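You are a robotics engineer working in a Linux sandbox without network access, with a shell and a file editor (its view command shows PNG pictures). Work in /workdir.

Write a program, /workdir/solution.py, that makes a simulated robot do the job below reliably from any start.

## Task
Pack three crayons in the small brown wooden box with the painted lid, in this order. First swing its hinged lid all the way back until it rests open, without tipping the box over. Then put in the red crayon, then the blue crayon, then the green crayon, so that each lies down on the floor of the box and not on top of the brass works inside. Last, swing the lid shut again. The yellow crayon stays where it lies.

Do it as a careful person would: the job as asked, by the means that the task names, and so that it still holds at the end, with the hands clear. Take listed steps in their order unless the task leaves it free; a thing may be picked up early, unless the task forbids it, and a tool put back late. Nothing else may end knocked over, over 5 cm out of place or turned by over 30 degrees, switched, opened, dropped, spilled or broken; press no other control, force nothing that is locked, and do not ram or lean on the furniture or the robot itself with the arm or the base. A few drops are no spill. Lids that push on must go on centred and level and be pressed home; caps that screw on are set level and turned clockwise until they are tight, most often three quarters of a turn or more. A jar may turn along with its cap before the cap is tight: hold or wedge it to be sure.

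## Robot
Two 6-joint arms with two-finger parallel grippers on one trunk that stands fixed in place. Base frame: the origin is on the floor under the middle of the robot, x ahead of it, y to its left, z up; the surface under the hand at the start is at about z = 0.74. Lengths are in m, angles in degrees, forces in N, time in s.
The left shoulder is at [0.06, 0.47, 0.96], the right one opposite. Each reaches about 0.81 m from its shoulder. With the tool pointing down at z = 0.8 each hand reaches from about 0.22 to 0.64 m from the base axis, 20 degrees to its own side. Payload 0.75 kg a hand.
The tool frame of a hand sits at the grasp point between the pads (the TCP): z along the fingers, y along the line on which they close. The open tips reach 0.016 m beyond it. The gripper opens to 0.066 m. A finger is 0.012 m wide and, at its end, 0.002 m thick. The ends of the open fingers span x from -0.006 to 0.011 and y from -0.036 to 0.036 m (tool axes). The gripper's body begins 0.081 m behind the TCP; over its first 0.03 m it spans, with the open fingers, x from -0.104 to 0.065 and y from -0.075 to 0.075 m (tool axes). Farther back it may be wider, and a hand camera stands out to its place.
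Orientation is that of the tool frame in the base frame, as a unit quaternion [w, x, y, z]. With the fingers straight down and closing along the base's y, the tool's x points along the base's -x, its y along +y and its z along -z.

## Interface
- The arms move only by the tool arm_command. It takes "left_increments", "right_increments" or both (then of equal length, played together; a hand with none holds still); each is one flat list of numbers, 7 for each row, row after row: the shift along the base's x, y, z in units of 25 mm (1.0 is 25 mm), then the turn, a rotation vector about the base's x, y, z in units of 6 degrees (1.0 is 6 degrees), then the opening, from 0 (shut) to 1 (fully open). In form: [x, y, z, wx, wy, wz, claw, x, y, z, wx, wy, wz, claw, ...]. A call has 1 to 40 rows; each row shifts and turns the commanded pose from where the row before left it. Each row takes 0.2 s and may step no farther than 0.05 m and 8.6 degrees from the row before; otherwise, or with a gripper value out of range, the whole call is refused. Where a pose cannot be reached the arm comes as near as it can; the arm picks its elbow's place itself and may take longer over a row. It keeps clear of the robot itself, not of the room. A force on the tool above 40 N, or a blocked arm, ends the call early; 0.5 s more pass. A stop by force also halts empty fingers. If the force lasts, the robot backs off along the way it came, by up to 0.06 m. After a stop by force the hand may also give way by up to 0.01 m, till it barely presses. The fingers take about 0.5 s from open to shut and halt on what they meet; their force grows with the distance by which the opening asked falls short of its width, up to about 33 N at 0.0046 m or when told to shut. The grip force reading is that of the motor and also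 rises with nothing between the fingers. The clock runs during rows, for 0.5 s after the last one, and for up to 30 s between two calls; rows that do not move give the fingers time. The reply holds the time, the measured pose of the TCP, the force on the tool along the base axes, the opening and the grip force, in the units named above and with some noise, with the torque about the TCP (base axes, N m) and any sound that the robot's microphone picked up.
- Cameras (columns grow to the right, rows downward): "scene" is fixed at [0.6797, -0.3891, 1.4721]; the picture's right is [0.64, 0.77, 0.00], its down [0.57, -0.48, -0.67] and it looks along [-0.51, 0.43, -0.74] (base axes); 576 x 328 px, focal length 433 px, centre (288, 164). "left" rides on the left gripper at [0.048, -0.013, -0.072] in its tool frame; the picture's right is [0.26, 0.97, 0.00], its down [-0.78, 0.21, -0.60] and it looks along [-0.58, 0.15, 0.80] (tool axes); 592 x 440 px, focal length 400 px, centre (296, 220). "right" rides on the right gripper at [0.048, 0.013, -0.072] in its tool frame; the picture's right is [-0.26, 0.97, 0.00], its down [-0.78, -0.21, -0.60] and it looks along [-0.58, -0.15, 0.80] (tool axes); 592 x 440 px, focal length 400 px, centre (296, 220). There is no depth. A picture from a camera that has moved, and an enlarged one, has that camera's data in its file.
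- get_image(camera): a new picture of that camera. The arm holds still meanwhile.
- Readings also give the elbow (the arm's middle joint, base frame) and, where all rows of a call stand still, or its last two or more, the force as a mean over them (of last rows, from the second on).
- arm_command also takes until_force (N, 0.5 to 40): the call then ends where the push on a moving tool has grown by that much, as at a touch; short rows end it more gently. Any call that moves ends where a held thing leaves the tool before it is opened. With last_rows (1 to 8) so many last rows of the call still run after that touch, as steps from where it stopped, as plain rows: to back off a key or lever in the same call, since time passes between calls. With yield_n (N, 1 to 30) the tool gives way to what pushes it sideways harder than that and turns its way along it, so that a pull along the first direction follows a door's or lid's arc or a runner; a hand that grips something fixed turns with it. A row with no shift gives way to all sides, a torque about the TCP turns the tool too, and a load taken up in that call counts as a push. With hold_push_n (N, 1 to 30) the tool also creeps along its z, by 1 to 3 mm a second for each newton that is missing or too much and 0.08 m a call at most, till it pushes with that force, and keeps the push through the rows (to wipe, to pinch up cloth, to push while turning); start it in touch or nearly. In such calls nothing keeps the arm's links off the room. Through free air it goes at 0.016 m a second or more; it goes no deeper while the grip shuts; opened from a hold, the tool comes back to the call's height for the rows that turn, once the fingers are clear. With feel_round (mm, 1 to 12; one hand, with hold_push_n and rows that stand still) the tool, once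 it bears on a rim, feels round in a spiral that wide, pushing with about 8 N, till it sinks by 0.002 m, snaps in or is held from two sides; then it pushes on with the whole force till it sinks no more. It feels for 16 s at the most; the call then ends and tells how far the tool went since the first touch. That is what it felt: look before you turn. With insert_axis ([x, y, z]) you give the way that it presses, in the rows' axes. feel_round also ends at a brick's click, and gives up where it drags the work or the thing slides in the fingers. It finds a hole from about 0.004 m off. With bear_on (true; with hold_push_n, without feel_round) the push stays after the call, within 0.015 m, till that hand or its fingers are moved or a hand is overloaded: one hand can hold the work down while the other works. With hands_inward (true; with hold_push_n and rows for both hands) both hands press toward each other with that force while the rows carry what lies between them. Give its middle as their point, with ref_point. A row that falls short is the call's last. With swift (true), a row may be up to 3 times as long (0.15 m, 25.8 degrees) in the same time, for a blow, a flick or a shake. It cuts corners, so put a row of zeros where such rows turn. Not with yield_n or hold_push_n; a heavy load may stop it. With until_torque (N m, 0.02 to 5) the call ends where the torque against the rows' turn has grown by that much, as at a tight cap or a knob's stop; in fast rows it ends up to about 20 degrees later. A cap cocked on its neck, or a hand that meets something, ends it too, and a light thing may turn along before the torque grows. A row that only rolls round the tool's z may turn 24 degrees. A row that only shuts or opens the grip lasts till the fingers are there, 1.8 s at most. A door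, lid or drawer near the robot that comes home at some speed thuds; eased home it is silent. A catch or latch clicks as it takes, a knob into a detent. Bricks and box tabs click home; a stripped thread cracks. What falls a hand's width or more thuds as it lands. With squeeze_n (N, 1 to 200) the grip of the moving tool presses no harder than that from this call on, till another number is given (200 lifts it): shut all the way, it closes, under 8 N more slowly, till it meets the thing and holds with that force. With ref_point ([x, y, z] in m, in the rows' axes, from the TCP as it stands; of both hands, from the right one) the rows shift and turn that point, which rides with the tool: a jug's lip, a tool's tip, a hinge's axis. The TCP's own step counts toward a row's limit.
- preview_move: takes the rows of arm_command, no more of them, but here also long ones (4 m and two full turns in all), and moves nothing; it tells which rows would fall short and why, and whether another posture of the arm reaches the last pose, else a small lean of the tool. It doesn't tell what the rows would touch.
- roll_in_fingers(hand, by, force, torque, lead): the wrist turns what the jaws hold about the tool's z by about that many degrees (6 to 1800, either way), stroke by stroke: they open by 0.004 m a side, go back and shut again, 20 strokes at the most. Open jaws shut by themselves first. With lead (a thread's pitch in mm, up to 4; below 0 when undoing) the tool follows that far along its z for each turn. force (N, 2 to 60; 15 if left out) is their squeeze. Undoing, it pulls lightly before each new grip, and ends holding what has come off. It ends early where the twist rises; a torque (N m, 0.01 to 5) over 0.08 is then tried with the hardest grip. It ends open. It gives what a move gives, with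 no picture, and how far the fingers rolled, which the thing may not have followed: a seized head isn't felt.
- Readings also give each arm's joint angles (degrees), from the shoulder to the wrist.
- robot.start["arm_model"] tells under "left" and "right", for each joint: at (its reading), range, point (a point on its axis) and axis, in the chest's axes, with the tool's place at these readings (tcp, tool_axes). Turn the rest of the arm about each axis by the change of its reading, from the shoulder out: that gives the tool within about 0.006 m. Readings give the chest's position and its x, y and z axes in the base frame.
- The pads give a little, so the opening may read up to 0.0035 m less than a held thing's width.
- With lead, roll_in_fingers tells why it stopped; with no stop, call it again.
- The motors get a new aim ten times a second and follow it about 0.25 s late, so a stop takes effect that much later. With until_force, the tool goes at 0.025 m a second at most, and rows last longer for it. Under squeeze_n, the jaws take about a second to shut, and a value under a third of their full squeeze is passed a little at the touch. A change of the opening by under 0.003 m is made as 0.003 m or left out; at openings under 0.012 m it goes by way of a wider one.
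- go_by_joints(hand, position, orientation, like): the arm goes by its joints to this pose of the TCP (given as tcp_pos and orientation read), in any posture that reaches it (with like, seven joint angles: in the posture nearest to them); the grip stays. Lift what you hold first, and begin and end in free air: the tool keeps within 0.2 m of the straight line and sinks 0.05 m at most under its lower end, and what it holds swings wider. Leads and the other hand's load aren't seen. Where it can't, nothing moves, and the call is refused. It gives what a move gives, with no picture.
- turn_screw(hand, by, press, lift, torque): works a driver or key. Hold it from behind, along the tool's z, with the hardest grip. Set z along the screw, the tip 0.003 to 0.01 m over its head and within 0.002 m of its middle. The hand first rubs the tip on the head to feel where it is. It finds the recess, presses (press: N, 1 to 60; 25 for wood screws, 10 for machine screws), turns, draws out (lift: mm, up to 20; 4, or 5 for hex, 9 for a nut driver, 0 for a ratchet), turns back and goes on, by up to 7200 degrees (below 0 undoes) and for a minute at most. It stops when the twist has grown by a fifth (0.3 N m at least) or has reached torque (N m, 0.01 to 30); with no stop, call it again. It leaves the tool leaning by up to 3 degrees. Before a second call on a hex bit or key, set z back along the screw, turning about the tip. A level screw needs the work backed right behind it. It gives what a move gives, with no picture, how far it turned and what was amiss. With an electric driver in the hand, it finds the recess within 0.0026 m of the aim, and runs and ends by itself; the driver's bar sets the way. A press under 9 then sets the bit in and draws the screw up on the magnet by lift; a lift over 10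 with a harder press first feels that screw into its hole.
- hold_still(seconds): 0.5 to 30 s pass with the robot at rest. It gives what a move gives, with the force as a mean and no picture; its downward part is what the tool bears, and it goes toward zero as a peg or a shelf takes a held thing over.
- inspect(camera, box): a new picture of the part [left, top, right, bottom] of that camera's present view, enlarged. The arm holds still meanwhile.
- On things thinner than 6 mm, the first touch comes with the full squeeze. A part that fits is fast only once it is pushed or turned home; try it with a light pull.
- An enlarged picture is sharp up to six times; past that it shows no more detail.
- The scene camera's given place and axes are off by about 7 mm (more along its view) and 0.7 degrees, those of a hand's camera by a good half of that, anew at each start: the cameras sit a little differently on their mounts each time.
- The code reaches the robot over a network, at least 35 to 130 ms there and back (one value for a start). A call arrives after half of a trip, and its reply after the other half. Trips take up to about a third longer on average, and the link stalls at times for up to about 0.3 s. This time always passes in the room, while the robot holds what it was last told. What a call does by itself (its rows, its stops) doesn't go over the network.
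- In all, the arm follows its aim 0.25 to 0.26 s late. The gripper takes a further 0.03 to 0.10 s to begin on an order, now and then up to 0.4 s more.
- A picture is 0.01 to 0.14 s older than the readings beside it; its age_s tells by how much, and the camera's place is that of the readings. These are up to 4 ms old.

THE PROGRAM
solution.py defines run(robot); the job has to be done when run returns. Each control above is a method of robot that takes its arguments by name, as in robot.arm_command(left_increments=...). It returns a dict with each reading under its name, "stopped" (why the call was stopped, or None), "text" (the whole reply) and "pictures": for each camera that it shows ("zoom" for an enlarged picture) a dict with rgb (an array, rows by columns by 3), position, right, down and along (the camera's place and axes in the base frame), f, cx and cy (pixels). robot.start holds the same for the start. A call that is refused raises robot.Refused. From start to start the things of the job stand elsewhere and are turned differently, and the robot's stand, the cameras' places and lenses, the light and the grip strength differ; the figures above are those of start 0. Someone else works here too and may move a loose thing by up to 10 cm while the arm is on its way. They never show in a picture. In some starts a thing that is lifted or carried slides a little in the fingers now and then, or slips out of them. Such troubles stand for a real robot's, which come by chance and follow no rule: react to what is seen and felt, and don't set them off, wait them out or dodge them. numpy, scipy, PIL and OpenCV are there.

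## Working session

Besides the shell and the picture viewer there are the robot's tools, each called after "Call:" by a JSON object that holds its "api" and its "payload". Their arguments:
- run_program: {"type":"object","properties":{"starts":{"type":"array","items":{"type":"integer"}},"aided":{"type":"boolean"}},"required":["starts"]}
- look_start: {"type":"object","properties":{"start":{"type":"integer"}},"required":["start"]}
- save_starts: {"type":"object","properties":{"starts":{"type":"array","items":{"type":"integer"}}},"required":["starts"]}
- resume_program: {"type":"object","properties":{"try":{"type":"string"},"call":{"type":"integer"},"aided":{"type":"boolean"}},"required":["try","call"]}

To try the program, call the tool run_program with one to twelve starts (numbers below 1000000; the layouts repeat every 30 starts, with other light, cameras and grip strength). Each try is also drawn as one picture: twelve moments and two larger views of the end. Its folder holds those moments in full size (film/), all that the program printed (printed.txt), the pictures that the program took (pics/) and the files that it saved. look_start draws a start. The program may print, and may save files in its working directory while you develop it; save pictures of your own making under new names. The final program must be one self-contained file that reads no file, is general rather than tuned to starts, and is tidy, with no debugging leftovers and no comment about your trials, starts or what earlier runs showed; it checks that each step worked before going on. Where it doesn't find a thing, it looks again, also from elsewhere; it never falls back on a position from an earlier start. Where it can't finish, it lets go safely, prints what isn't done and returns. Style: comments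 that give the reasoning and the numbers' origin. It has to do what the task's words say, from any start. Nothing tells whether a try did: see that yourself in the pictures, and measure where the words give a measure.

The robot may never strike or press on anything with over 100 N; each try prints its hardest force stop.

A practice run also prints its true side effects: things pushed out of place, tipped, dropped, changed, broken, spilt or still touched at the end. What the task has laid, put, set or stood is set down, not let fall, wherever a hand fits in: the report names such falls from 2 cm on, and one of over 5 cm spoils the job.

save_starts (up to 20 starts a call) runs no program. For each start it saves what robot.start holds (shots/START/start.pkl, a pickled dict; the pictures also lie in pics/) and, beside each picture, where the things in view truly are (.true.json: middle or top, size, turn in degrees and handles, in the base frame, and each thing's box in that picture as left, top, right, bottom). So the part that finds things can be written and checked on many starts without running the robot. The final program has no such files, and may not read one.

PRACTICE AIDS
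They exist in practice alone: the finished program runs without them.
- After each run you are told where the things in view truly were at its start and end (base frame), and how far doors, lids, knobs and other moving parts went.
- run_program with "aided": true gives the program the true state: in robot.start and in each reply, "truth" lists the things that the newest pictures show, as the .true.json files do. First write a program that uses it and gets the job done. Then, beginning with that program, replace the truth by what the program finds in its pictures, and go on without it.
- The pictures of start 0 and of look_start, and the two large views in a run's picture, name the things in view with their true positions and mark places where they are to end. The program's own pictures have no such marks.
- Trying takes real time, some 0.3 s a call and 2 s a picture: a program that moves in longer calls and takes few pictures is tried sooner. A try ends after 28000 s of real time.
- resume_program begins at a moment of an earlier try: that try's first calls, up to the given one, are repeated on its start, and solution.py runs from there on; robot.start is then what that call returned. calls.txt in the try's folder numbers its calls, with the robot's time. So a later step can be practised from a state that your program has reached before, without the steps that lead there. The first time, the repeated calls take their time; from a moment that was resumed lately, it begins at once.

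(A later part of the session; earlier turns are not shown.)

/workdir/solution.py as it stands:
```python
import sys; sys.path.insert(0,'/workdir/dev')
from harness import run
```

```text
truly, at the end (base frame, m): music box lid middle [0.454, 0.032, 0.816], turned to -0.0 degrees (shut 0.0, open 100.0); wax crayon middle [0.402, 0.074, 0.765], turned 141.0 degrees; music box middle [0.455, 0.033, 0.775], turned -39.0 degrees; wax crayon middle [0.431, -0.001, 0.765], turned 51.0 degrees; stitch dial middle [0.485, -0.465, 0.9], turned to 0.0 degrees (shut 0.0, open 180.0); bobbin winder middle [0.56, -0.44, 1.014], slid to 0.0 (shut 0.0, open 0.02); sewing hand wheel middle [0.56, -0.534, 0.945], turned to 0.0 degrees (shut 0.0, open 360.0); sewing machine middle [0.552, -0.315, 0.876], turned -90.0 degrees; wax crayon middle [0.33, 0.32, 0.745], turned 90.0 degrees; sewing machine switch middle [0.456, -0.465, 0.77], turned to -10.0 degrees (shut -10.0, open 10.0); cotton reel middle [0.39, -0.6, 0.762], turned 90.0 degrees; cotton reel middle [0.44, -0.6, 0.762], turned 90.0 degrees; cotton reel middle [0.49, -0.6, 0.762], turned 90.0 degrees; presser foot middle [0.571, -0.164, 0.858], slid to 0.0003 (shut 0.0, open 0.016); cotton reel middle [0.54, -0.6, 0.762], turned 90.0 degrees
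truly, parts that move: music box lid turns from 0 (shut) to 100 (open) degrees: -0 at the start, -0 to 100 on the way, -0 at the end; sewing run button slides from 0 (shut) to 3 (open) mm: -0 at the start, -0 to -0 on the way, -0 at the end; presser foot slides from 0 (shut) to 16 (open) mm: 0.3 at the start, 0.3 to 0.3 on the way, 0.3 at the end; music box crank turns from 0 (shut) to 360 (open) degrees: -0 at the start, -0 to -0 on the way, -0 at the end; winder cone turns from 0 (shut) to 360 (open) degrees: 0 at the start, 0 to 0 on the way, 0 at the end; stitch dial turns from 0 (shut) to 180 (open) degrees: 0 at the start, 0 to 0 on the way, 0 at the end; wool winder crank turns from 0 (shut) to 360 (open) degrees: 0 at the start, 0 to 0 on the way, 0 at the end; sewing machine switch turns from -10 (shut) to 10 (open) degrees: -10 at the start, -10 to -10 on the way, -10 at the end
calls 182 cpu 106

start 8341: the program ran to its end; ended at 589 s after 200 calls; force stops 0; side effects: none; picture: runs/043_start8341/film.png
truly, at the start (base frame, m): music box lid middle [0.522, -0.011, 0.816], turned to -0.0 degrees (shut 0.0, open 100.0); wax crayon middle [0.275, -0.161, 0.745], turned -21.0 degrees; music box middle [0.522, -0.012, 0.775], turned 171.0 degrees; wax crayon middle [0.342, 0.138, 0.745], turned -107.0 degrees; wax crayon middle [0.382, -0.08, 0.745], turned 162.0 degrees; wax crayon middle [0.38, 0.27, 0.745], turned 90.0 degrees; music box crank middle [0.424, -0.014, 0.769], turned to -0.0 degrees (shut 0.0, open 360.0); sewing run button middle [0.555, -0.26, 0.93], slid to -0.0 (shut 0.0, open 0.003); wool ball middle [0.533, 0.274, 0.764], turned 91.0 degrees; wool ball middle [0.531, 0.368, 0.767], turned 90.0 degrees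; presser foot middle [0.621, -0.214, 0.858], slid to 0.0003 (shut 0.0, open 0.016)
truly, at the end (base frame, m): music box lid middle [0.526, -0.016, 0.816], turned to -0.0 degrees (shut 0.0, open 100.0); wax crayon middle [0.46, -0.007, 0.765], turned -7.0 degrees; music box middle [0.526, -0.018, 0.775], turned 173.0 degrees; wax crayon middle [0.529, 0.024, 0.765], turned 83.0 degrees; stitch dial middle [0.535, -0.515, 0.9], turned to 0.0 degrees (shut 0.0, open 180.0); sewing hand wheel middle [0.61, -0.583, 0.945], turned to 0.0 degrees (shut 0.0, open 360.0); wax crayon middle [0.38, 0.27, 0.745], turned 90.0 degrees; sewing machine middle [0.603, -0.365, 0.876], turned -90.0 degrees; cotton patch middle [0.42, 0.55, 0.74], its own corners [[0.32, 0.65, 0.74], [0.32, 0.45, 0.74], [0.52, 0.45, 0.74], [0.52, 0.65, 0.74]], 100% lying open; sewing machine switch middle [0.506, -0.515, 0.77], turned to -10.0 degrees (shut -10.0, open 10.0); wool ball middle [0.531, 0.368, 0.767], turned 90.0 degrees; sewing needle bar middle [0.604, -0.255, 0.875], slid to 0.0004 (shut 0.0, open 0.022); wool ball middle [0.533, 0.274, 0.764], turned 91.0 degrees; cotton reel middle [0.44, -0.65, 0.762], turned 90.0 degrees; wool winder crank middle [0.628, 0.405, 0.795], turned to 0.0 degrees (shut 0.0, open 360.0); cotton reel middle [0.49, -0.65, 0.762], turned 90.0 degrees
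truly, parts that move: music box lid turns from 0 (shut) to 100 (open) degrees: -0 at the start, -0 to 100 on the way, -0 at the end; music box crank turns from 0 (shut) to 360 (open) degrees: -0 at the start, -0 to -0 on the way, -0 at the end; sewing run button slides from 0 (shut) to 3 (open) mm: -0 at the start, -0 to -0 on the way, -0 at the end; presser foot slides from 0 (shut) to 16 (open) mm: 0.3 at the start, 0.3 to 0.3 on the way, 0.3 at the end; wool winder crank turns from 0 (shut) to 360 (open) degrees: 0 at the start, 0 to 0 on the way, 0 at the end; stitch dial turns from 0 (shut) to 180 (open) degrees: 0 at the start, 0 to 0 on the way, 0 at the end; sewing hand wheel turns from 0 (shut) to 360 (open) degrees: 0 at the start, 0 to 0 on the way, 0 at the end; sewing machine switch turns from -10 (shut) to 10 (open) degrees: -10 at the start, -10 to -10 on the way, -10 at the end
calls 201 cpu 130

start 8552: the program ran to its end; ended at 557 s after 196 calls; force stops 0; side effects: none; picture: runs/043_start8552/film.png
truly, at the start (base frame, m): music box lid middle [0.425, -0.006, 0.816], turned to -0.0 degrees (shut 0.0, open 100.0); wax crayon middle [0.322, -0.229, 0.745], turned 45.0 degrees; music box middle [0.426, -0.006, 0.775], turned -77.0 degrees; wax crayon middle [0.299, 0.152, 0.745], turned -78.0 degrees; wax crayon middle [0.319, -0.09, 0.745], turned 159.0 degrees; sewing run button middle [0.505, -0.31, 0.93], slid to -0.0 (shut 0.0, open 0.003); wax crayon middle [0.33, 0.22, 0.745], turned 90.0 degrees; wool ball middle [0.483, 0.224, 0.764], turned 91.0 degrees; music box crank middle [0.466, -0.095, 0.769], turned to -0.0 degrees (shut 0.0, open 360.0); presser foot middle [0.571, -0.264, 0.858], slid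 to 0.0003 (shut 0.0, open 0.016); wool ball middle [0.482, 0.318, 0.767], turned 90.0 degrees; winder cone middle [0.63, 0.3, 0.825], turned to 0.0 degrees (shut 0.0, open 360.0); wool winder crank middle [0.578, 0.355, 0.795], turned to 0.0 degrees (shut 0.0, open 360.0); wool winder middle [0.63, 0.245, 0.765], turned -90.0 degrees; sewing machine middle [0.552, -0.415, 0.876], turned -90.0 degrees
truly, at the end (base frame, m): music box lid middle [0.426, -0.005, 0.816], turned to -0.0 degrees (shut 0.0, open 100.0); wax crayon middle [0.411, 0.059, 0.765], turned 103.0 degrees; music box middle [0.427, -0.005, 0.775], turned -78.0 degrees; wax crayon middle [0.385, -0.009, 0.765], turned 12.0 degrees; wax crayon middle [0.468, -0.003, 0.765], turned -167.0 degrees; sewing run button middle [0.505, -0.31, 0.93], slid to -0.0 (shut 0.0, open 0.003); bobbin winder middle [0.56, -0.54, 1.014], slid to 0.0 (shut 0.0, open 0.02); stitch dial middle [0.485, -0.565, 0.9], turned to 0.0 degrees (shut 0.0, open 180.0); sewing machine middle [0.552, -0.415, 0.876], turned -90.0 degrees; sewing hand wheel middle [0.56, -0.634, 0.945], turned to 0.0 degrees (shut 0.0, open 360.0); sewing machine switch middle [0.456, -0.565, 0.77], turned to -10.0 degrees (shut -10.0, open 10.0); presser foot middle [0.571, -0.264, 0.858], slid to 0.0003 (shut 0.0, open 0.016); wax crayon middle [0.33, 0.22, 0.745], turned 90.0 degrees; cotton reel middle [0.39, -0.7, 0.762], turned 90.0 degrees
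truly, parts that move: music box lid turns from 0 (shut) to 100 (open) degrees: -0 at the start, -0 to 100 on the way, -0 at the end; sewing run button slides from 0 (shut) to 3 (open) mm: -0 at the start, -0 to -0 on the way, -0 at the end; music box crank turns from 0 (shut) to 360 (open) degrees: -0 at the start, -0 to 0.2 on the way, 0.2 at the end; presser foot slides from 0 (shut) to 16 (open) mm: 0.3 at the start, 0.3 to 0.3 on the way, 0.3 at the end; winder cone turns from 0 (shut) to 360 (open) degrees: 0 at the start, 0 to 0 on the way, 0 at the end; wool winder crank turns from 0 (shut) to 360 (open) degrees: 0 at the start, 0 to 0 on the way, 0 at the end; stitch dial turns from 0 (shut) to 180 (open) degrees: 0 at the start, 0 to 0 on the way, 0 at the end; sewing machine switch turns from -10 (shut) to 10 (open) degrees: -10 at the start, -10 to -10 on the way, -10 at the end
calls 197 cpu 108

start 8763: the program ran to its end; ended at 674 s after 244 calls; force stops 0; side effects: none; picture: runs/043_start8763/film.png
truly, at the start (base frame, m): music box lid middle [0.644, 0.166, 0.816], turned to -0.0 degrees (shut 0.0, open 100.0); wax crayon middle [0.522, -0.209, 0.745], turned -145.0 degrees; music box middle [0.644, 0.168, 0.775], turned -5.0 degrees; wax crayon middle [0.343, 0.101, 0.745], turned 32.0 degrees; wax crayon middle [0.455, -0.066, 0.745], turned -73.0 degrees; wax crayon middle [0.29, 0.177, 0.745], turned 135.0 degrees; wool ball middle [0.396, 0.288, 0.764], turned 136.0 degrees; wool ball middle [0.328, 0.353, 0.767], turned 135.0 degrees; winder cone middle [0.445, 0.445, 0.825], turned to 0.0 degrees (shut 0.0, open 360.0); wool winder crank middle [0.37, 0.448, 0.795], turned to 0.0 degrees (shut 0.0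, open 360.0)
truly, at the end (base frame, m): music box lid middle [0.644, 0.175, 0.816], turned to -0.0 degrees (shut 0.0, open 100.0); wax crayon middle [0.579, 0.19, 0.765], turned 166.0 degrees; music box middle [0.644, 0.176, 0.775], turned -14.0 degrees; wax crayon middle [0.649, 0.216, 0.765], turned 74.0 degrees; winder cone middle [0.445, 0.445, 0.825], turned to 0.0 degrees (shut 0.0, open 360.0); wool winder crank middle [0.37, 0.448, 0.795], turned to 0.0 degrees (shut 0.0, open 360.0); wool ball middle [0.328, 0.353, 0.767], turned 135.0 degrees; wind-up lantern middle [0.269, 0.622, 0.855], turned -45.0 degrees; lantern switch middle [0.31, 0.581, 0.79], turned to -10.0 degrees (shut -10.0, open 10.0); wool ball middle [0.396, 0.288, 0.764], turned 136.0 degrees; lantern crank middle [0.219, 0.572, 0.769], turned to -0.0 degrees (shut 0.0, open 360.0); wool winder middle [0.484, 0.407, 0.765], turned -45.0 degrees; cotton patch middle [0.12, 0.403, 0.74], its own corners [[-0.021, 0.403, 0.74], [0.12, 0.262, 0.74], [0.262, 0.403, 0.74], [0.12, 0.544, 0.74]], 100% lying open; wax crayon middle [0.29, 0.177, 0.745], turned 135.0 degrees
truly, parts that move: music box lid turns from 0 (shut) to 100 (open) degrees: -0 at the start, -0 to 100 on the way, -0 at the end; winder cone turns from 0 (shut) to 360 (open) degrees: 0 at the start, 0 to 0 on the way, 0 at the end; wool winder crank turns from 0 (shut) to 360 (open) degrees: 0 at the start, 0 to 0 on the way, 0 at the end; lantern switch turns from -10 (shut) to 10 (open) degrees: -10 at the start, -10 to -10 on the way, -10 at the end; lantern crank turns from 0 (shut) to 360 (open) degrees: -0 at the start, -0 to -0 on the way, -0 at the end; music box crank turns from 0 (shut) to 360 (open) degrees: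 -0 at the start, -0 to 0.2 on the way, 0.1 at the end; presser foot slides from 0 (shut) to 16 (open) mm: 0.3 at the start, 0.3 to 0.3 on the way, 0.3 at the end; sewing run button slides from 0 (shut) to 3 (open) mm: -0 at the start, -0 to -0 on the way, -0 at the end
calls 245 cpu 116

start 8974: the program ran to its end; ended at 512 s after 189 calls; force stops 0; side effects: none; picture: runs/043_start8974/film.png
truly, at the start (base frame, m): music box lid middle [0.447, 0.082, 0.816], turned to -0.0 degrees (shut 0.0, open 100.0); wax crayon middle [0.398, -0.167, 0.745], turned 112.0 degrees; music box middle [0.447, 0.083, 0.775], turned 3.0 degrees; wax crayon middle [0.314, 0.154, 0.745], turned -17.0 degrees; wax crayon middle [0.381, -0.013, 0.745], turned -67.0 degrees; sewing run button middle [0.555, -0.26, 0.93], slid to -0.0 (shut 0.0, open 0.003); wax crayon middle [0.38, 0.27, 0.745], turned 90.0 degrees; sewing needle bar middle [0.604, -0.255, 0.875], slid to 0.0004 (shut 0.0, open 0.022); presser foot middle [0.621, -0.214, 0.858], slid to 0.0003 (shut 0.0, open 0.016); music box crank middle [0.542, 0.105, 0.769], turned to -0.0 degrees (shut 0.0, open 360.0); wool ball middle [0.533, 0.274, 0.764], turned 91.0 degrees; wool ball middle [0.531, 0.368, 0.767], turned 90.0 degrees; sewing machine middle [0.603, -0.365, 0.876], turned -90.0 degrees
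truly, at the end (base frame, m): music box lid middle [0.446, 0.085, 0.816], turned to -0.0 degrees (shut 0.0, open 100.0); wax crayon middle [0.379, 0.082, 0.765], turned -178.0 degrees; music box middle [0.446, 0.086, 0.775], turned 2.0 degrees; wax crayon middle [0.445, 0.044, 0.765], turned 92.0 degrees; stitch dial middle [0.535, -0.515, 0.9], turned to 0.0 degrees (shut 0.0, open 180.0); wax crayon middle [0.38, 0.27, 0.745], turned 90.0 degrees; sewing hand wheel middle [0.61, -0.583, 0.945], turned to 0.0 degrees (shut 0.0, open 360.0); sewing machine middle [0.603, -0.365, 0.876], turned -90.0 degrees; sewing machine switch middle [0.506, -0.515, 0.77], turned to -10.0 degrees (shut -10.0, open 10.0); wool ball middle [0.531, 0.368, 0.767], turned 90.0 degrees; wool ball middle [0.533, 0.274, 0.764], turned 91.0 degrees; cotton reel middle [0.44, -0.65, 0.762], turned 90.0 degrees; cotton reel middle [0.49, -0.65, 0.762], turned 90.0 degrees
truly, parts that move: music box lid turns from 0 (shut) to 100 (open) degrees: -0 at the start, -0 to 100 on the way, -0 at the end; sewing run button slides from 0 (shut) to 3 (open) mm: -0 at the start, -0 to -0 on the way, -0 at the end; sewing needle bar slides from 0 (shut) to 22 (open) mm: 0.4 at the start, 0.4 to 0.4 on the way, 0.4 at the end; presser foot slides from 0 (shut) to 16 (open) mm: 0.3 at the start, 0.3 to 0.3 on the way, 0.3 at the end; music box crank turns from 0 (shut) to 360 (open) degrees: -0 at the start, -0 to -0 on the way, -0 at the end; wool winder crank turns from 0 (shut) to 360 (open) degrees: 0 at the start, 0 to 0 on the way, 0 at the end; stitch dial turns from 0 (shut) to 180 (open) degrees: 0 at the start, 0 to 0 on the way, 0 at the end; sewing machine switch turns from -10 (shut)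 to 10 (open) degrees: -10 at the start, -10 to -10 on the way, -10 at the end
calls 190 cpu 103

start 9185: the program ran to its end; ended at 611 s after 212 calls; force stops 0; side effects: none; picture: runs/043_start9185/film.png
truly, at the start (base frame, m): music box lid middle [0.486, 0.069, 0.816], turned to -0.0 degrees (shut 0.0, open 100.0); wax crayon middle [0.359, -0.199, 0.745], turned 155.0 degrees; music box middle [0.486, 0.068, 0.775], turned -157.0 degrees; wax crayon middle [0.327, 0.205, 0.745], turned -9.0 degrees; wax crayon middle [0.313, 0.119, 0.745], turned -66.0 degrees; sewing run button middle [0.555, -0.26, 0.93], slid to -0.0 (shut 0.0, open 0.003); music box crank middle [0.405, 0.013, 0.769], turned to -0.0 degrees (shut 0.0, open 360.0); wax crayon middle [0.38, 0.27, 0.745], turned 90.0 degrees; wool ball middle [0.533, 0.274, 0.764], turned 91.0 degrees; sewing needle bar middle [0.604, -0.255, 0.875], slid to 0.0004 (shut 0.0, open 0.022); presser foot middle [0.621, -0.214, 0.858], slid to 0.0003 (shut 0.0, open 0.016); wool ball middle [0.532, 0.368, 0.767], turned 90.0 degrees; winder cone middle [0.68, 0.35, 0.825], turned to 0.0 degrees (shut 0.0, open 360.0); wool winder crank middle [0.628, 0.405, 0.795], turned to 0.0 degrees (shut 0.0, open 360.0); wool winder middle [0.68, 0.295, 0.765], turned -90.0 degrees; sewing machine middle [0.602, -0.365, 0.876], turned -90.0 degrees
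truly, at the end (base frame, m): music box lid middle [0.485, 0.07, 0.816], turned to -0.0 degrees (shut 0.0, open 100.0); wax crayon middle [0.546, 0.098, 0.765], turned 24.0 degrees; music box middle [0.486, 0.069, 0.775], turned -156.0 degrees; wax crayon middle [0.495, 0.031, 0.765], turned 118.0 degrees; wax crayon middle [0.465, 0.105, 0.765], turned 115.0 degrees; stitch dial middle [0.535, -0.515, 0.9], turned to 0.0 degrees (shut 0.0, open 180.0); sewing run button middle [0.555, -0.26, 0.93], slid to -0.0 (shut 0.0, open 0.003); sewing hand wheel middle [0.61, -0.584, 0.945], turned to 0.0 degrees (shut 0.0, open 360.0); wax crayon middle [0.38, 0.27, 0.745], turned 90.0 degrees; sewing machine middle [0.602, -0.365, 0.876], turned -90.0 degrees; sewing machine switch middle [0.506, -0.515, 0.77], turned to -10.0 degrees (shut -10.0, open 10.0); cotton patch middle [0.42, 0.55, 0.74], its own corners [[0.32, 0.65, 0.74], [0.32, 0.45, 0.74], [0.52, 0.45, 0.74], [0.52, 0.65, 0.74]], 100% lying open; wool ball middle [0.532, 0.368, 0.767], turned 90.0 degrees; cotton reel middle [0.44, -0.65, 0.762], turned 90.0 degrees; wool ball middle [0.533, 0.274, 0.764], turned 91.0 degrees; wool winder crank middle [0.628, 0.405, 0.795], turned to 0.0 degrees (shut 0.0, open 360.0)
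truly, parts that move: music box lid turns from 0 (shut) to 100 (open) degrees: -0 at the start, -0 to 100 on the way, -0 at the end; sewing run button slides from 0 (shut) to 3 (open) mm: -0 at the start, -0 to -0 on the way, -0 at the end; music box crank turns from 0 (shut) to 360 (open) degrees: -0 at the start, -0 to -0 on the way, -0 at the end; sewing needle bar slides from 0 (shut) to 22 (open) mm: 0.4 at the start, 0.4 to 0.4 on the way, 0.4 at the end; presser foot slides from 0 (shut) to 16 (open) mm: 0.3 at the start, 0.3 to 0.3 on the way, 0.3 at the end; winder cone turns from 0 (shut) to 360 (open) degrees: 0 at the start, 0 to 0 on the way, 0 at the end; wool winder crank turns from 0 (shut) to 360 (open) degrees: 0 at the start, 0 to 0 on the way, 0 at the end; stitch dial turns from 0 (shut) to 180 (open) degrees: 0 at the start, 0 to 0 on the way, 0 at the end
calls 213 cpu 130

start 9410: the program ran to its end; ended at 508 s after 173 calls; force stops 0; side effects: wax crayon n3 is still touched; picture: runs/043_start9410/film.png
truly, at the start (base frame, m): music box lid middle [0.449, 0.0, 0.816], turned to -0.0 degrees (shut 0.0, open 100.0); wax crayon middle [0.286, -0.232, 0.745], turned -166.0 degrees; music box middle [0.448, 0.001, 0.775], turned 52.0 degrees; wax crayon middle [0.288, 0.129, 0.745], turned 35.0 degrees; wax crayon middle [0.308, 0.029, 0.745], turned 3.0 degrees; sewing run button middle [0.555, -0.26, 0.93], slid to -0.0 (shut 0.0, open 0.003); music box crank middle [0.493, 0.088, 0.769], turned to -0.0 degrees (shut 0.0, open 360.0); wax crayon middle [0.38, 0.27, 0.745], turned 90.0 degrees; wool ball middle [0.533, 0.274, 0.764], turned 91.0 degrees; presser foot middle [0.621, -0.214, 0.858], slid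 to 0.0003 (shut 0.0, open 0.016); wool ball middle [0.532, 0.368, 0.767], turned 90.0 degrees; sewing machine middle [0.602, -0.365, 0.876], turned -90.0 degrees; stitch dial middle [0.535, -0.515, 0.9], turned to 0.0 degrees (shut 0.0, open 180.0)
truly, at the end (base frame, m): music box lid middle [0.392, 0.044, 0.867], turned to 97.2 degrees (shut 0.0, open 100.0); music box middle [0.446, 0.002, 0.775], turned 53.0 degrees; wax crayon middle [0.416, 0.032, 0.765], turned 142.0 degrees; wax crayon middle [0.462, -0.022, 0.913], turned 142.0 degrees; music box barrel middle [0.432, 0.013, 0.778], turned to -0.0 degrees (shut 0.0, open 360.0); sewing run button middle [0.555, -0.26, 0.93], slid to -0.0 (shut 0.0, open 0.003); presser foot middle [0.621, -0.214, 0.858], slid to 0.0003 (shut 0.0, open 0.016); wool ball middle [0.533, 0.274, 0.764], turned 91.0 degrees; wax crayon middle [0.38, 0.27, 0.745], turned 90.0 degrees; wool ball middle [0.78, -0.001, 0.767], turned 90.0 degrees; cotton patch middle [0.42, 0.55, 0.74], its own corners [[0.32, 0.65, 0.74], [0.32, 0.45, 0.74], [0.52, 0.45, 0.74], [0.52, 0.65, 0.74]], 100% lying open; wool ball middle [0.532, 0.368, 0.767], turned 90.0 degrees; sewing machine middle [0.602, -0.365, 0.876], turned -90.0 degrees; wool winder middle [0.68, 0.295, 0.765], turned -90.0 degrees; wool winder crank middle [0.628, 0.405, 0.795], turned to 0.0 degrees (shut 0.0, open 360.0); winder cone middle [0.68, 0.35, 0.825], turned to 0.0 degrees (shut 0.0, open 360.0)
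truly, parts that move: music box lid turns from 0 (shut) to 100 (open) degrees: -0 at the start, -0 to 100 on the way, 97.2 at the end; sewing run button slides from 0 (shut) to 3 (open) mm: -0 at the start, -0 to -0 on the way, -0 at the end; music box crank turns from 0 (shut) to 360 (open) degrees: -0 at the start, -0.1 to -0 on the way, -0.1 at the end; presser foot slides from 0 (shut) to 16 (open) mm: 0.3 at the start, 0.3 to 0.3 on the way, 0.3 at the end; stitch dial turns from 0 (shut) to 180 (open) degrees: 0 at the start, 0 to 0 on the way, 0 at the end; wool winder crank turns from 0 (shut) to 360 (open) degrees: 0 at the start, 0 to 0 on the way, 0 at the end; sewing hand wheel turns from 0 (shut) to 360 (open) degrees: 0 at the start, 0 to 0 on the way, 0 at the end; sewing machine switch turns from -10 (shut) to 10 (open) degrees: -10 at the start, -10 to -10 on the way, -10 at the end
Setback: the green crayon has slid in the fingers
Setback: the green crayon cannot go in as it is held
Setback: the green crayon cannot go in as it is held
Setback: the right hand has no safe way
Setback: the right hand has no safe way
Setback: the right hand has no safe way
Setback: the right hand has no safe way
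Setback: the right hand has no safe way
Setback: the right hand has no safe way
Setback: the right hand has no safe way
Setback: the right hand has no safe way
Setback: the right hand has no safe way
Setback: the right hand has no safe way
Setback: the right hand has no safe way
Setback: the right hand has no safe way
Setback: the right hand has no safe way
Setback: the right hand has no safe way
Setback: the right hand has no safe way
Setback: the right hand has no safe way
Setback: the right hand has no safe way
Setback: the right hand has no safe way
Setback: the right hand has no safe way
Setback: the right hand has no safe way
Setback: the right hand has no safe way
Setback: the right hand has no safe way
Setback: the right hand has no safe way
Setback: the right hand has no safe way
Setback: the right hand has no safe way
Setback: the right hand has no safe way
Setback: the right hand has no safe way
Setback: the right hand has no safe way
Setback: the right hand has no safe way
Setback: the right hand has no safe way
Setback: the right hand has no safe way
Setback: the right hand has no safe way
Not done: pack the green crayon, shut the lid
calls 174 cpu 155

start 9615: the program ran to its end; ended at 716 s after 245 calls; force stops 0; side effects: none; picture: runs/043_start9615/film.png
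truly, at the start (base frame, m): music box lid middle [0.584, -0.001, 0.816], turned to -0.0 degrees (shut 0.0, open 100.0); wax crayon middle [0.358, -0.025, 0.745], turned 92.0 degrees; music box middle [0.584, -0.002, 0.775], turned -173.0 degrees; wax crayon middle [0.271, 0.145, 0.745], turned -170.0 degrees; wax crayon middle [0.368, 0.055, 0.745], turned 167.0 degrees; sewing run button middle [0.505, -0.21, 0.93], slid to -0.0 (shut 0.0, open 0.003); presser foot middle [0.571, -0.164, 0.858], slid to 0.0003 (shut 0.0, open 0.016); wax crayon middle [0.33, 0.32, 0.745], turned 90.0 degrees; sewing machine middle [0.552, -0.315, 0.876], turned -90.0 degrees; wool ball middle [0.483, 0.324, 0.764], turned 91.0 degrees; bobbin winder middle [0.56, -0.44, 1.014], slid to 0.0 (shut 0.0, open 0.02); wool ball middle [0.482, 0.418, 0.767], turned 90.0 degrees
truly, at the end (base frame, m): music box lid middle [0.581, -0.001, 0.816], turned to -0.0 degrees (shut 0.0, open 100.0); music box middle [0.581, -0.002, 0.775], turned -171.0 degrees; wax crayon middle [0.579, -0.043, 0.765], turned 100.0 degrees; wax crayon middle [0.569, 0.037, 0.765], turned 27.0 degrees; stitch dial middle [0.485, -0.465, 0.9], turned to 0.0 degrees (shut 0.0, open 180.0); bobbin winder middle [0.56, -0.44, 1.014], slid to 0.0 (shut 0.0, open 0.02); sewing hand wheel middle [0.56, -0.534, 0.945], turned to 0.0 degrees (shut 0.0, open 360.0); sewing machine middle [0.552, -0.315, 0.876], turned -90.0 degrees; sewing machine switch middle [0.456, -0.465, 0.77], turned to -10.0 degrees (shut -10.0, open 10.0); wax crayon middle [0.33, 0.32, 0.745], turned 90.0 degrees; cotton reel middle [0.39, -0.6, 0.762], turned 90.0 degrees; sewing needle bar middle [0.554, -0.205, 0.875], slid to 0.0004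 (shut 0.0, open 0.022); cotton reel middle [0.44, -0.6, 0.762], turned 90.0 degrees; cotton reel middle [0.49, -0.6, 0.762], turned 90.0 degrees; presser foot middle [0.571, -0.164, 0.858], slid to 0.0003 (shut 0.0, open 0.016); cotton reel middle [0.54, -0.6, 0.762], turned 90.0 degrees
truly, parts that move: music box lid turns from 0 (shut) to 100 (open) degrees: -0 at the start, -0 to 100 on the way, -0 at the end; sewing run button slides from 0 (shut) to 3 (open) mm: -0 at the start, -0 to -0 on the way, -0 at the end; presser foot slides from 0 (shut) to 16 (open) mm: 0.3 at the start, 0.3 to 0.3 on the way, 0.3 at the end; bobbin winder slides from 0 (shut) to 20 (open) mm: 0 at the start, 0 to 0 on the way, 0 at the end; wool winder crank turns from 0 (shut) to 360 (open) degrees: 0 at the start, 0 to 0 on the way, 0 at the end; winder cone turns from 0 (shut) to 360 (open) degrees: 0 at the start, 0 to 0 on the way, 0 at the end; stitch dial turns from 0 (shut) to 180 (open) degrees: 0 at the start, 0 to 0 on the way, 0 at the end; sewing hand wheel turns from 0 (shut) to 360 (open) degrees: 0 at the start, 0 to 0 on the way, 0 at the end
calls 246 cpu 145

start 9833: the program ran to its end; ended at 611 s after 222 calls; force stops 0; side effects: none; picture: runs/043_start9833/film.png
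truly, at the start (base frame, m): music box lid middle [0.552, 0.008, 0.816], turned to -0.0 degrees (shut 0.0, open 100.0); wax crayon middle [0.316, -0.111, 0.745], turned -56.0 degrees; music box middle [0.551, 0.009, 0.775], turned 38.0 degrees; wax crayon middle [0.42, 0.154, 0.745], turned -48.0 degrees; wax crayon middle [0.298, 0.124, 0.745], turned 50.0 degrees; sewing run button middle [0.555, -0.26, 0.93], slid to -0.0 (shut 0.0, open 0.003); wax crayon middle [0.38, 0.27, 0.745], turned 90.0 degrees; sewing needle bar middle [0.604, -0.255, 0.875], slid to 0.0004 (shut 0.0, open 0.022); presser foot middle [0.621, -0.214, 0.858], slid to 0.0003 (shut 0.0, open 0.016); wool ball middle [0.533, 0.274, 0.764], turned 91.0 degrees; wool ball middle [0.532, 0.368, 0.767], turned 90.0 degrees; music box crank middle [0.616, 0.082, 0.769], turned to -0.0 degrees (shut 0.0, open 360.0); sewing machine middle [0.602, -0.365, 0.876], turned -90.0 degrees
truly, at the end (base frame, m): music box lid middle [0.533, 0.014, 0.816], turned to -0.0 degrees (shut 0.0, open 100.0); wax crayon middle [0.471, -0.01, 0.765], turned -159.0 degrees; music box middle [0.533, 0.015, 0.775], turned 21.0 degrees; wax crayon middle [0.513, 0.052, 0.765], turned 111.0 degrees; stitch dial middle [0.535, -0.515, 0.9], turned to 0.0 degrees (shut 0.0, open 180.0); sewing hand wheel middle [0.61, -0.584, 0.945], turned to 0.0 degrees (shut 0.0, open 360.0); wax crayon middle [0.38, 0.27, 0.745], turned 90.0 degrees; sewing machine middle [0.602, -0.365, 0.876], turned -90.0 degrees; sewing machine switch middle [0.506, -0.515, 0.77], turned to -10.0 degrees (shut -10.0, open 10.0); cotton patch middle [0.42, 0.55, 0.74], its own corners [[0.32, 0.65, 0.74], [0.32, 0.45, 0.74], [0.52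, 0.45, 0.74], [0.52, 0.65, 0.74]], 100% lying open; wool ball middle [0.532, 0.368, 0.767], turned 90.0 degrees; cotton reel middle [0.44, -0.65, 0.762], turned 90.0 degrees; wool ball middle [0.533, 0.274, 0.764], turned 91.0 degrees; presser foot middle [0.621, -0.214, 0.858], slid to 0.0003 (shut 0.0, open 0.016)
truly, parts that move: music box lid turns from 0 (shut) to 100 (open) degrees: -0 at the start, -0 to 100 on the way, -0 at the end; sewing run button slides from 0 (shut) to 3 (open) mm: -0 at the start, -0 to -0 on the way, -0 at the end; sewing needle bar slides from 0 (shut) to 22 (open) mm: 0.4 at the start, 0.4 to 0.4 on the way, 0.4 at the end; presser foot slides from 0 (shut) to 16 (open) mm: 0.3 at the start, 0.3 to 0.3 on the way, 0.3 at the end; music box crank turns from 0 (shut) to 360 (open) degrees: -0 at the start, -0 to -0 on the way, -0 at the end; wool winder crank turns from 0 (shut) to 360 (open) degrees: 0 at the start, 0 to 0 on the way, 0 at the end; stitch dial turns from 0 (shut) to 180 (open) degrees: 0 at the start, 0 to 0 on the way, 0 at the end; bobbin winder slides from 0 (shut) to 20 (open) mm: 0 at the start, 0 to 0 on the way, 0 at the end
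Setback: stopped in row 25 (right hand): the held thing left the tool; the commanded pose is now the measured one
Setback: the blue crayon has slid in the fingers
calls 223 cpu 133
```

```bash
cd /workdir; ls; ls dev src; ls -d */043* 2>/dev/null | head -20; cat dev/n.sh; cat dev/final.sh; cat dev/build.sh
```

```text
dev
pics
runs
shots
solution.py
src
start0
tmp
dev:
__pycache__
ba0.py
build.sh
e1.py
ed.py
exp.py
exp009.py
fin.py
final.sh
fing0.py
harness.py
inject.py
lib0.py
mj.py
mk_ib.py
mk_inbox.py
mk_lid.py
mont.py
n.sh
ov0.py
pics.py
redo.py
replay.py
sm.sh
sol.py
stub.py
t0.py
t1.py
t_a.py
t_all.py
t_cmd.py
t_col.py
t_col2.py
t_crash.py
t_err.py
t_find.py
t_fr.py
t_fr2.py
t_fr3.py
t_fr4.py
t_grip.py
t_hold.py
t_hold2.py
t_hold3.py
t_ib.py
t_ib2.py
t_inbox.py
t_k.py
t_lay.py
t_lead.py
t_lead2.py
t_lid.py
t_lid2.py
t_log.py
t_m.py
t_m1.py
t_m2.py
t_m3.py
t_m4.py
t_mach.py
t_mask.py
t_moved.py
t_pack.py
t_path.py
t_plan.py
t_press.py
t_pt.py
t_rad.py
t_ready.py
t_reg0.py
t_shape.py
t_thr.py
t_touch.py
t_x.py
t_z.py
tile.py
tl.py
ut.py

src:
p1_geom.py
p2_edges.py
p3_find.py
p4_belief.py
p5_plan.py
p6_arm.py
p7_job.py
runs/043_start7527
runs/043_start7738
runs/043_start7949
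runs/043_start8130
runs/043_start8341
runs/043_start8552
runs/043_start8763
runs/043_start8974
runs/043_start9185
runs/043_start9410
runs/043_start9615
runs/043_start9833
#!/bin/bash
# n.sh run [from] [to] : condensed notes
awk -v a=${2:-0} -v b=${3:-99999} '$1>=a && $1<=b' /workdir/runs/$1/notes.txt | grep -v -E "^ *[0-9]+ +(press (left|right)|pinch (left|right)|push (left|right)|snap|far |notice [a-z]+ 0 None)" | sed 's/ inbox / /g' | cut -c1-${W:-175}
#!/bin/bash
cd /workdir; dev/build.sh; grep -v '#DEV' dev/sol.py > solution.py; python -m pyflakes solution.py 2>/dev/null; python -c "import ast;ast.parse(open('/workdir/solution.py').read())"; grep -n "note(" solution.py; wc -l solution.py
#!/bin/bash
cd /workdir; cat src/p*.py > dev/sol.py
```

```bash
cd /workdir; W=170 dev/n.sh 043_start9410 | tail -90 | uniq -f1 | head -80
```

```text
141 relay 0.927 right right [-0.441 -8.06 -1.02] -6.64 [0.344 -0.161 0.745 1.72 -0]
143 notice green 1 [0.308 0.0321 0.745 1.58 0]
143 on table green 0.975 [-63.3 128 5 40.1 -0] err [0.9 1.7 0] yaw -0 dip -0/0 true [-61 126 5] z [0 11]
143 notice yellow 0.494 [0.315 0.0304 0.745 1.61 0]
146 hover 0.809 [-63.6 127 5 40.3 -0] err [1.2 1 0] yaw -0 dip -0/0 true [-61 126 5] z [0 11]
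148 down miss [-0.7 0.1 0.2] 0.3 F [-3.1 -3.9 8.3]
149 grip 0.0094 miss [-1.3 0.1 0.3] 0.4 F [6.7 17.6 0.6]
153 laid miss [0.2 0.1 -2.3] 0.4 F [-0.2 1.2 8]
158 notice green 1 [0.345 -0.164 0.745 1.69 0]
158 on table green 1 [-193 -18.5 5 46.4 -0] err [2.8 0.5 0] yaw -0 dip -0/0 true [-193 -16 5] z [0 11]
158 notice yellow 0.632 [0.34 -0.161 0.745 1.72 0]
158 direct green 0.43 right front [-0.263 11.7 -35] 0.763
161 hover 1 [-194 -18.6 5 46.3 -0] err [2.4 -0.2 0] yaw -0 dip -0/0 true [-193 -16 5] z [0 11]
164 down miss [-0.2 0.1 -1.9] 0.2 F [-7.5 -7.1 7]
165 grip 0.0094 miss [-0.6 -0.4 -1.8] 0.3 F [-1.4 -0.6 0.2]
166 entry 0.382 [0.838 45.2 0.38 46.7]
168 track scene 1 0.824 box [449 2 52] lid 99.3 /[97.2] err [1.9 -2] -0.7
170 track scene 1 0.881 box [449 2 52] lid 99.2 /[97.2] err [1.9 -1.9] -0.6
171 hold [-0.8 0.2 15 0.1 -22.8] [20.8 -29.4 119 180 67.9] err [-2.4 -7 2.8] yaw 0 dip 68/72 true [29 -29 116] z [71 161]
171 track right 1 0 box [449 2 52] lid 99.2 /[97.2] err [1.9 -1.9] -0.6
171 ## Setback: the green crayon has slid in the fingers
172 entry 5.78 [-0.187 37.4 -16.9 42.9]
172 ## Setback: the green crayon cannot go in as it is held
173 entry 5.78 [-0.187 37.4 -16.9 42.9]
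173 ## Setback: the green crayon cannot go in as it is held
173 route risk right 28
173 ## Setback: the right hand has no safe way
173 route risk right 28
173 ## Setback: the right hand has no safe way
173 route risk right 28
173 ## Setback: the right hand has no safe way
173 route risk right 28
173 ## Setback: the right hand has no safe way
173 route risk right 28
173 ## Setback: the right hand has no safe way
173 route risk right 28
173 ## Setback: the right hand has no safe way
173 route risk right 28
173 ## Setback: the right hand has no safe way
173 route risk right 28
173 ## Setback: the right hand has no safe way
173 route risk right 28
173 ## Setback: the right hand has no safe way
173 route risk right 28
173 ## Setback: the right hand has no safe way
173 route risk right 28
173 ## Setback: the right hand has no safe way
173 route risk right 28
173 ## Setback: the right hand has no safe way
173 route risk right 28
173 ## Setback: the right hand has no safe way
173 route risk right 28
173 ## Setback: the right hand has no safe way
173 route risk right 28
173 ## Setback: the right hand has no safe way
173 route risk right 28
173 ## Setback: the right hand has no safe way
173 route risk right 28
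173 ## Setback: the right hand has no safe way
173 route risk right 28
173 ## Setback: the right hand has no safe way
173 route risk right 28
173 ## Setback: the right hand has no safe way
173 route risk right 28
173 ## Setback: the right hand has no safe way
173 route risk right 28
173 ## Setback: the right hand has no safe way
173 route risk right 28
173 ## Setback: the right hand has no safe way
173 route risk right 28
173 ## Setback: the right hand has no safe way
173 route risk right 28
173 ## Setback: the right hand has no safe way
173 route risk right 28
173 ## Setback: the right hand has no safe way
173 route risk right 28
173 ## Setback: the right hand has no safe way
173 route risk right 28
173 ## Setback: the right hand has no safe way
173 route risk right 28
```

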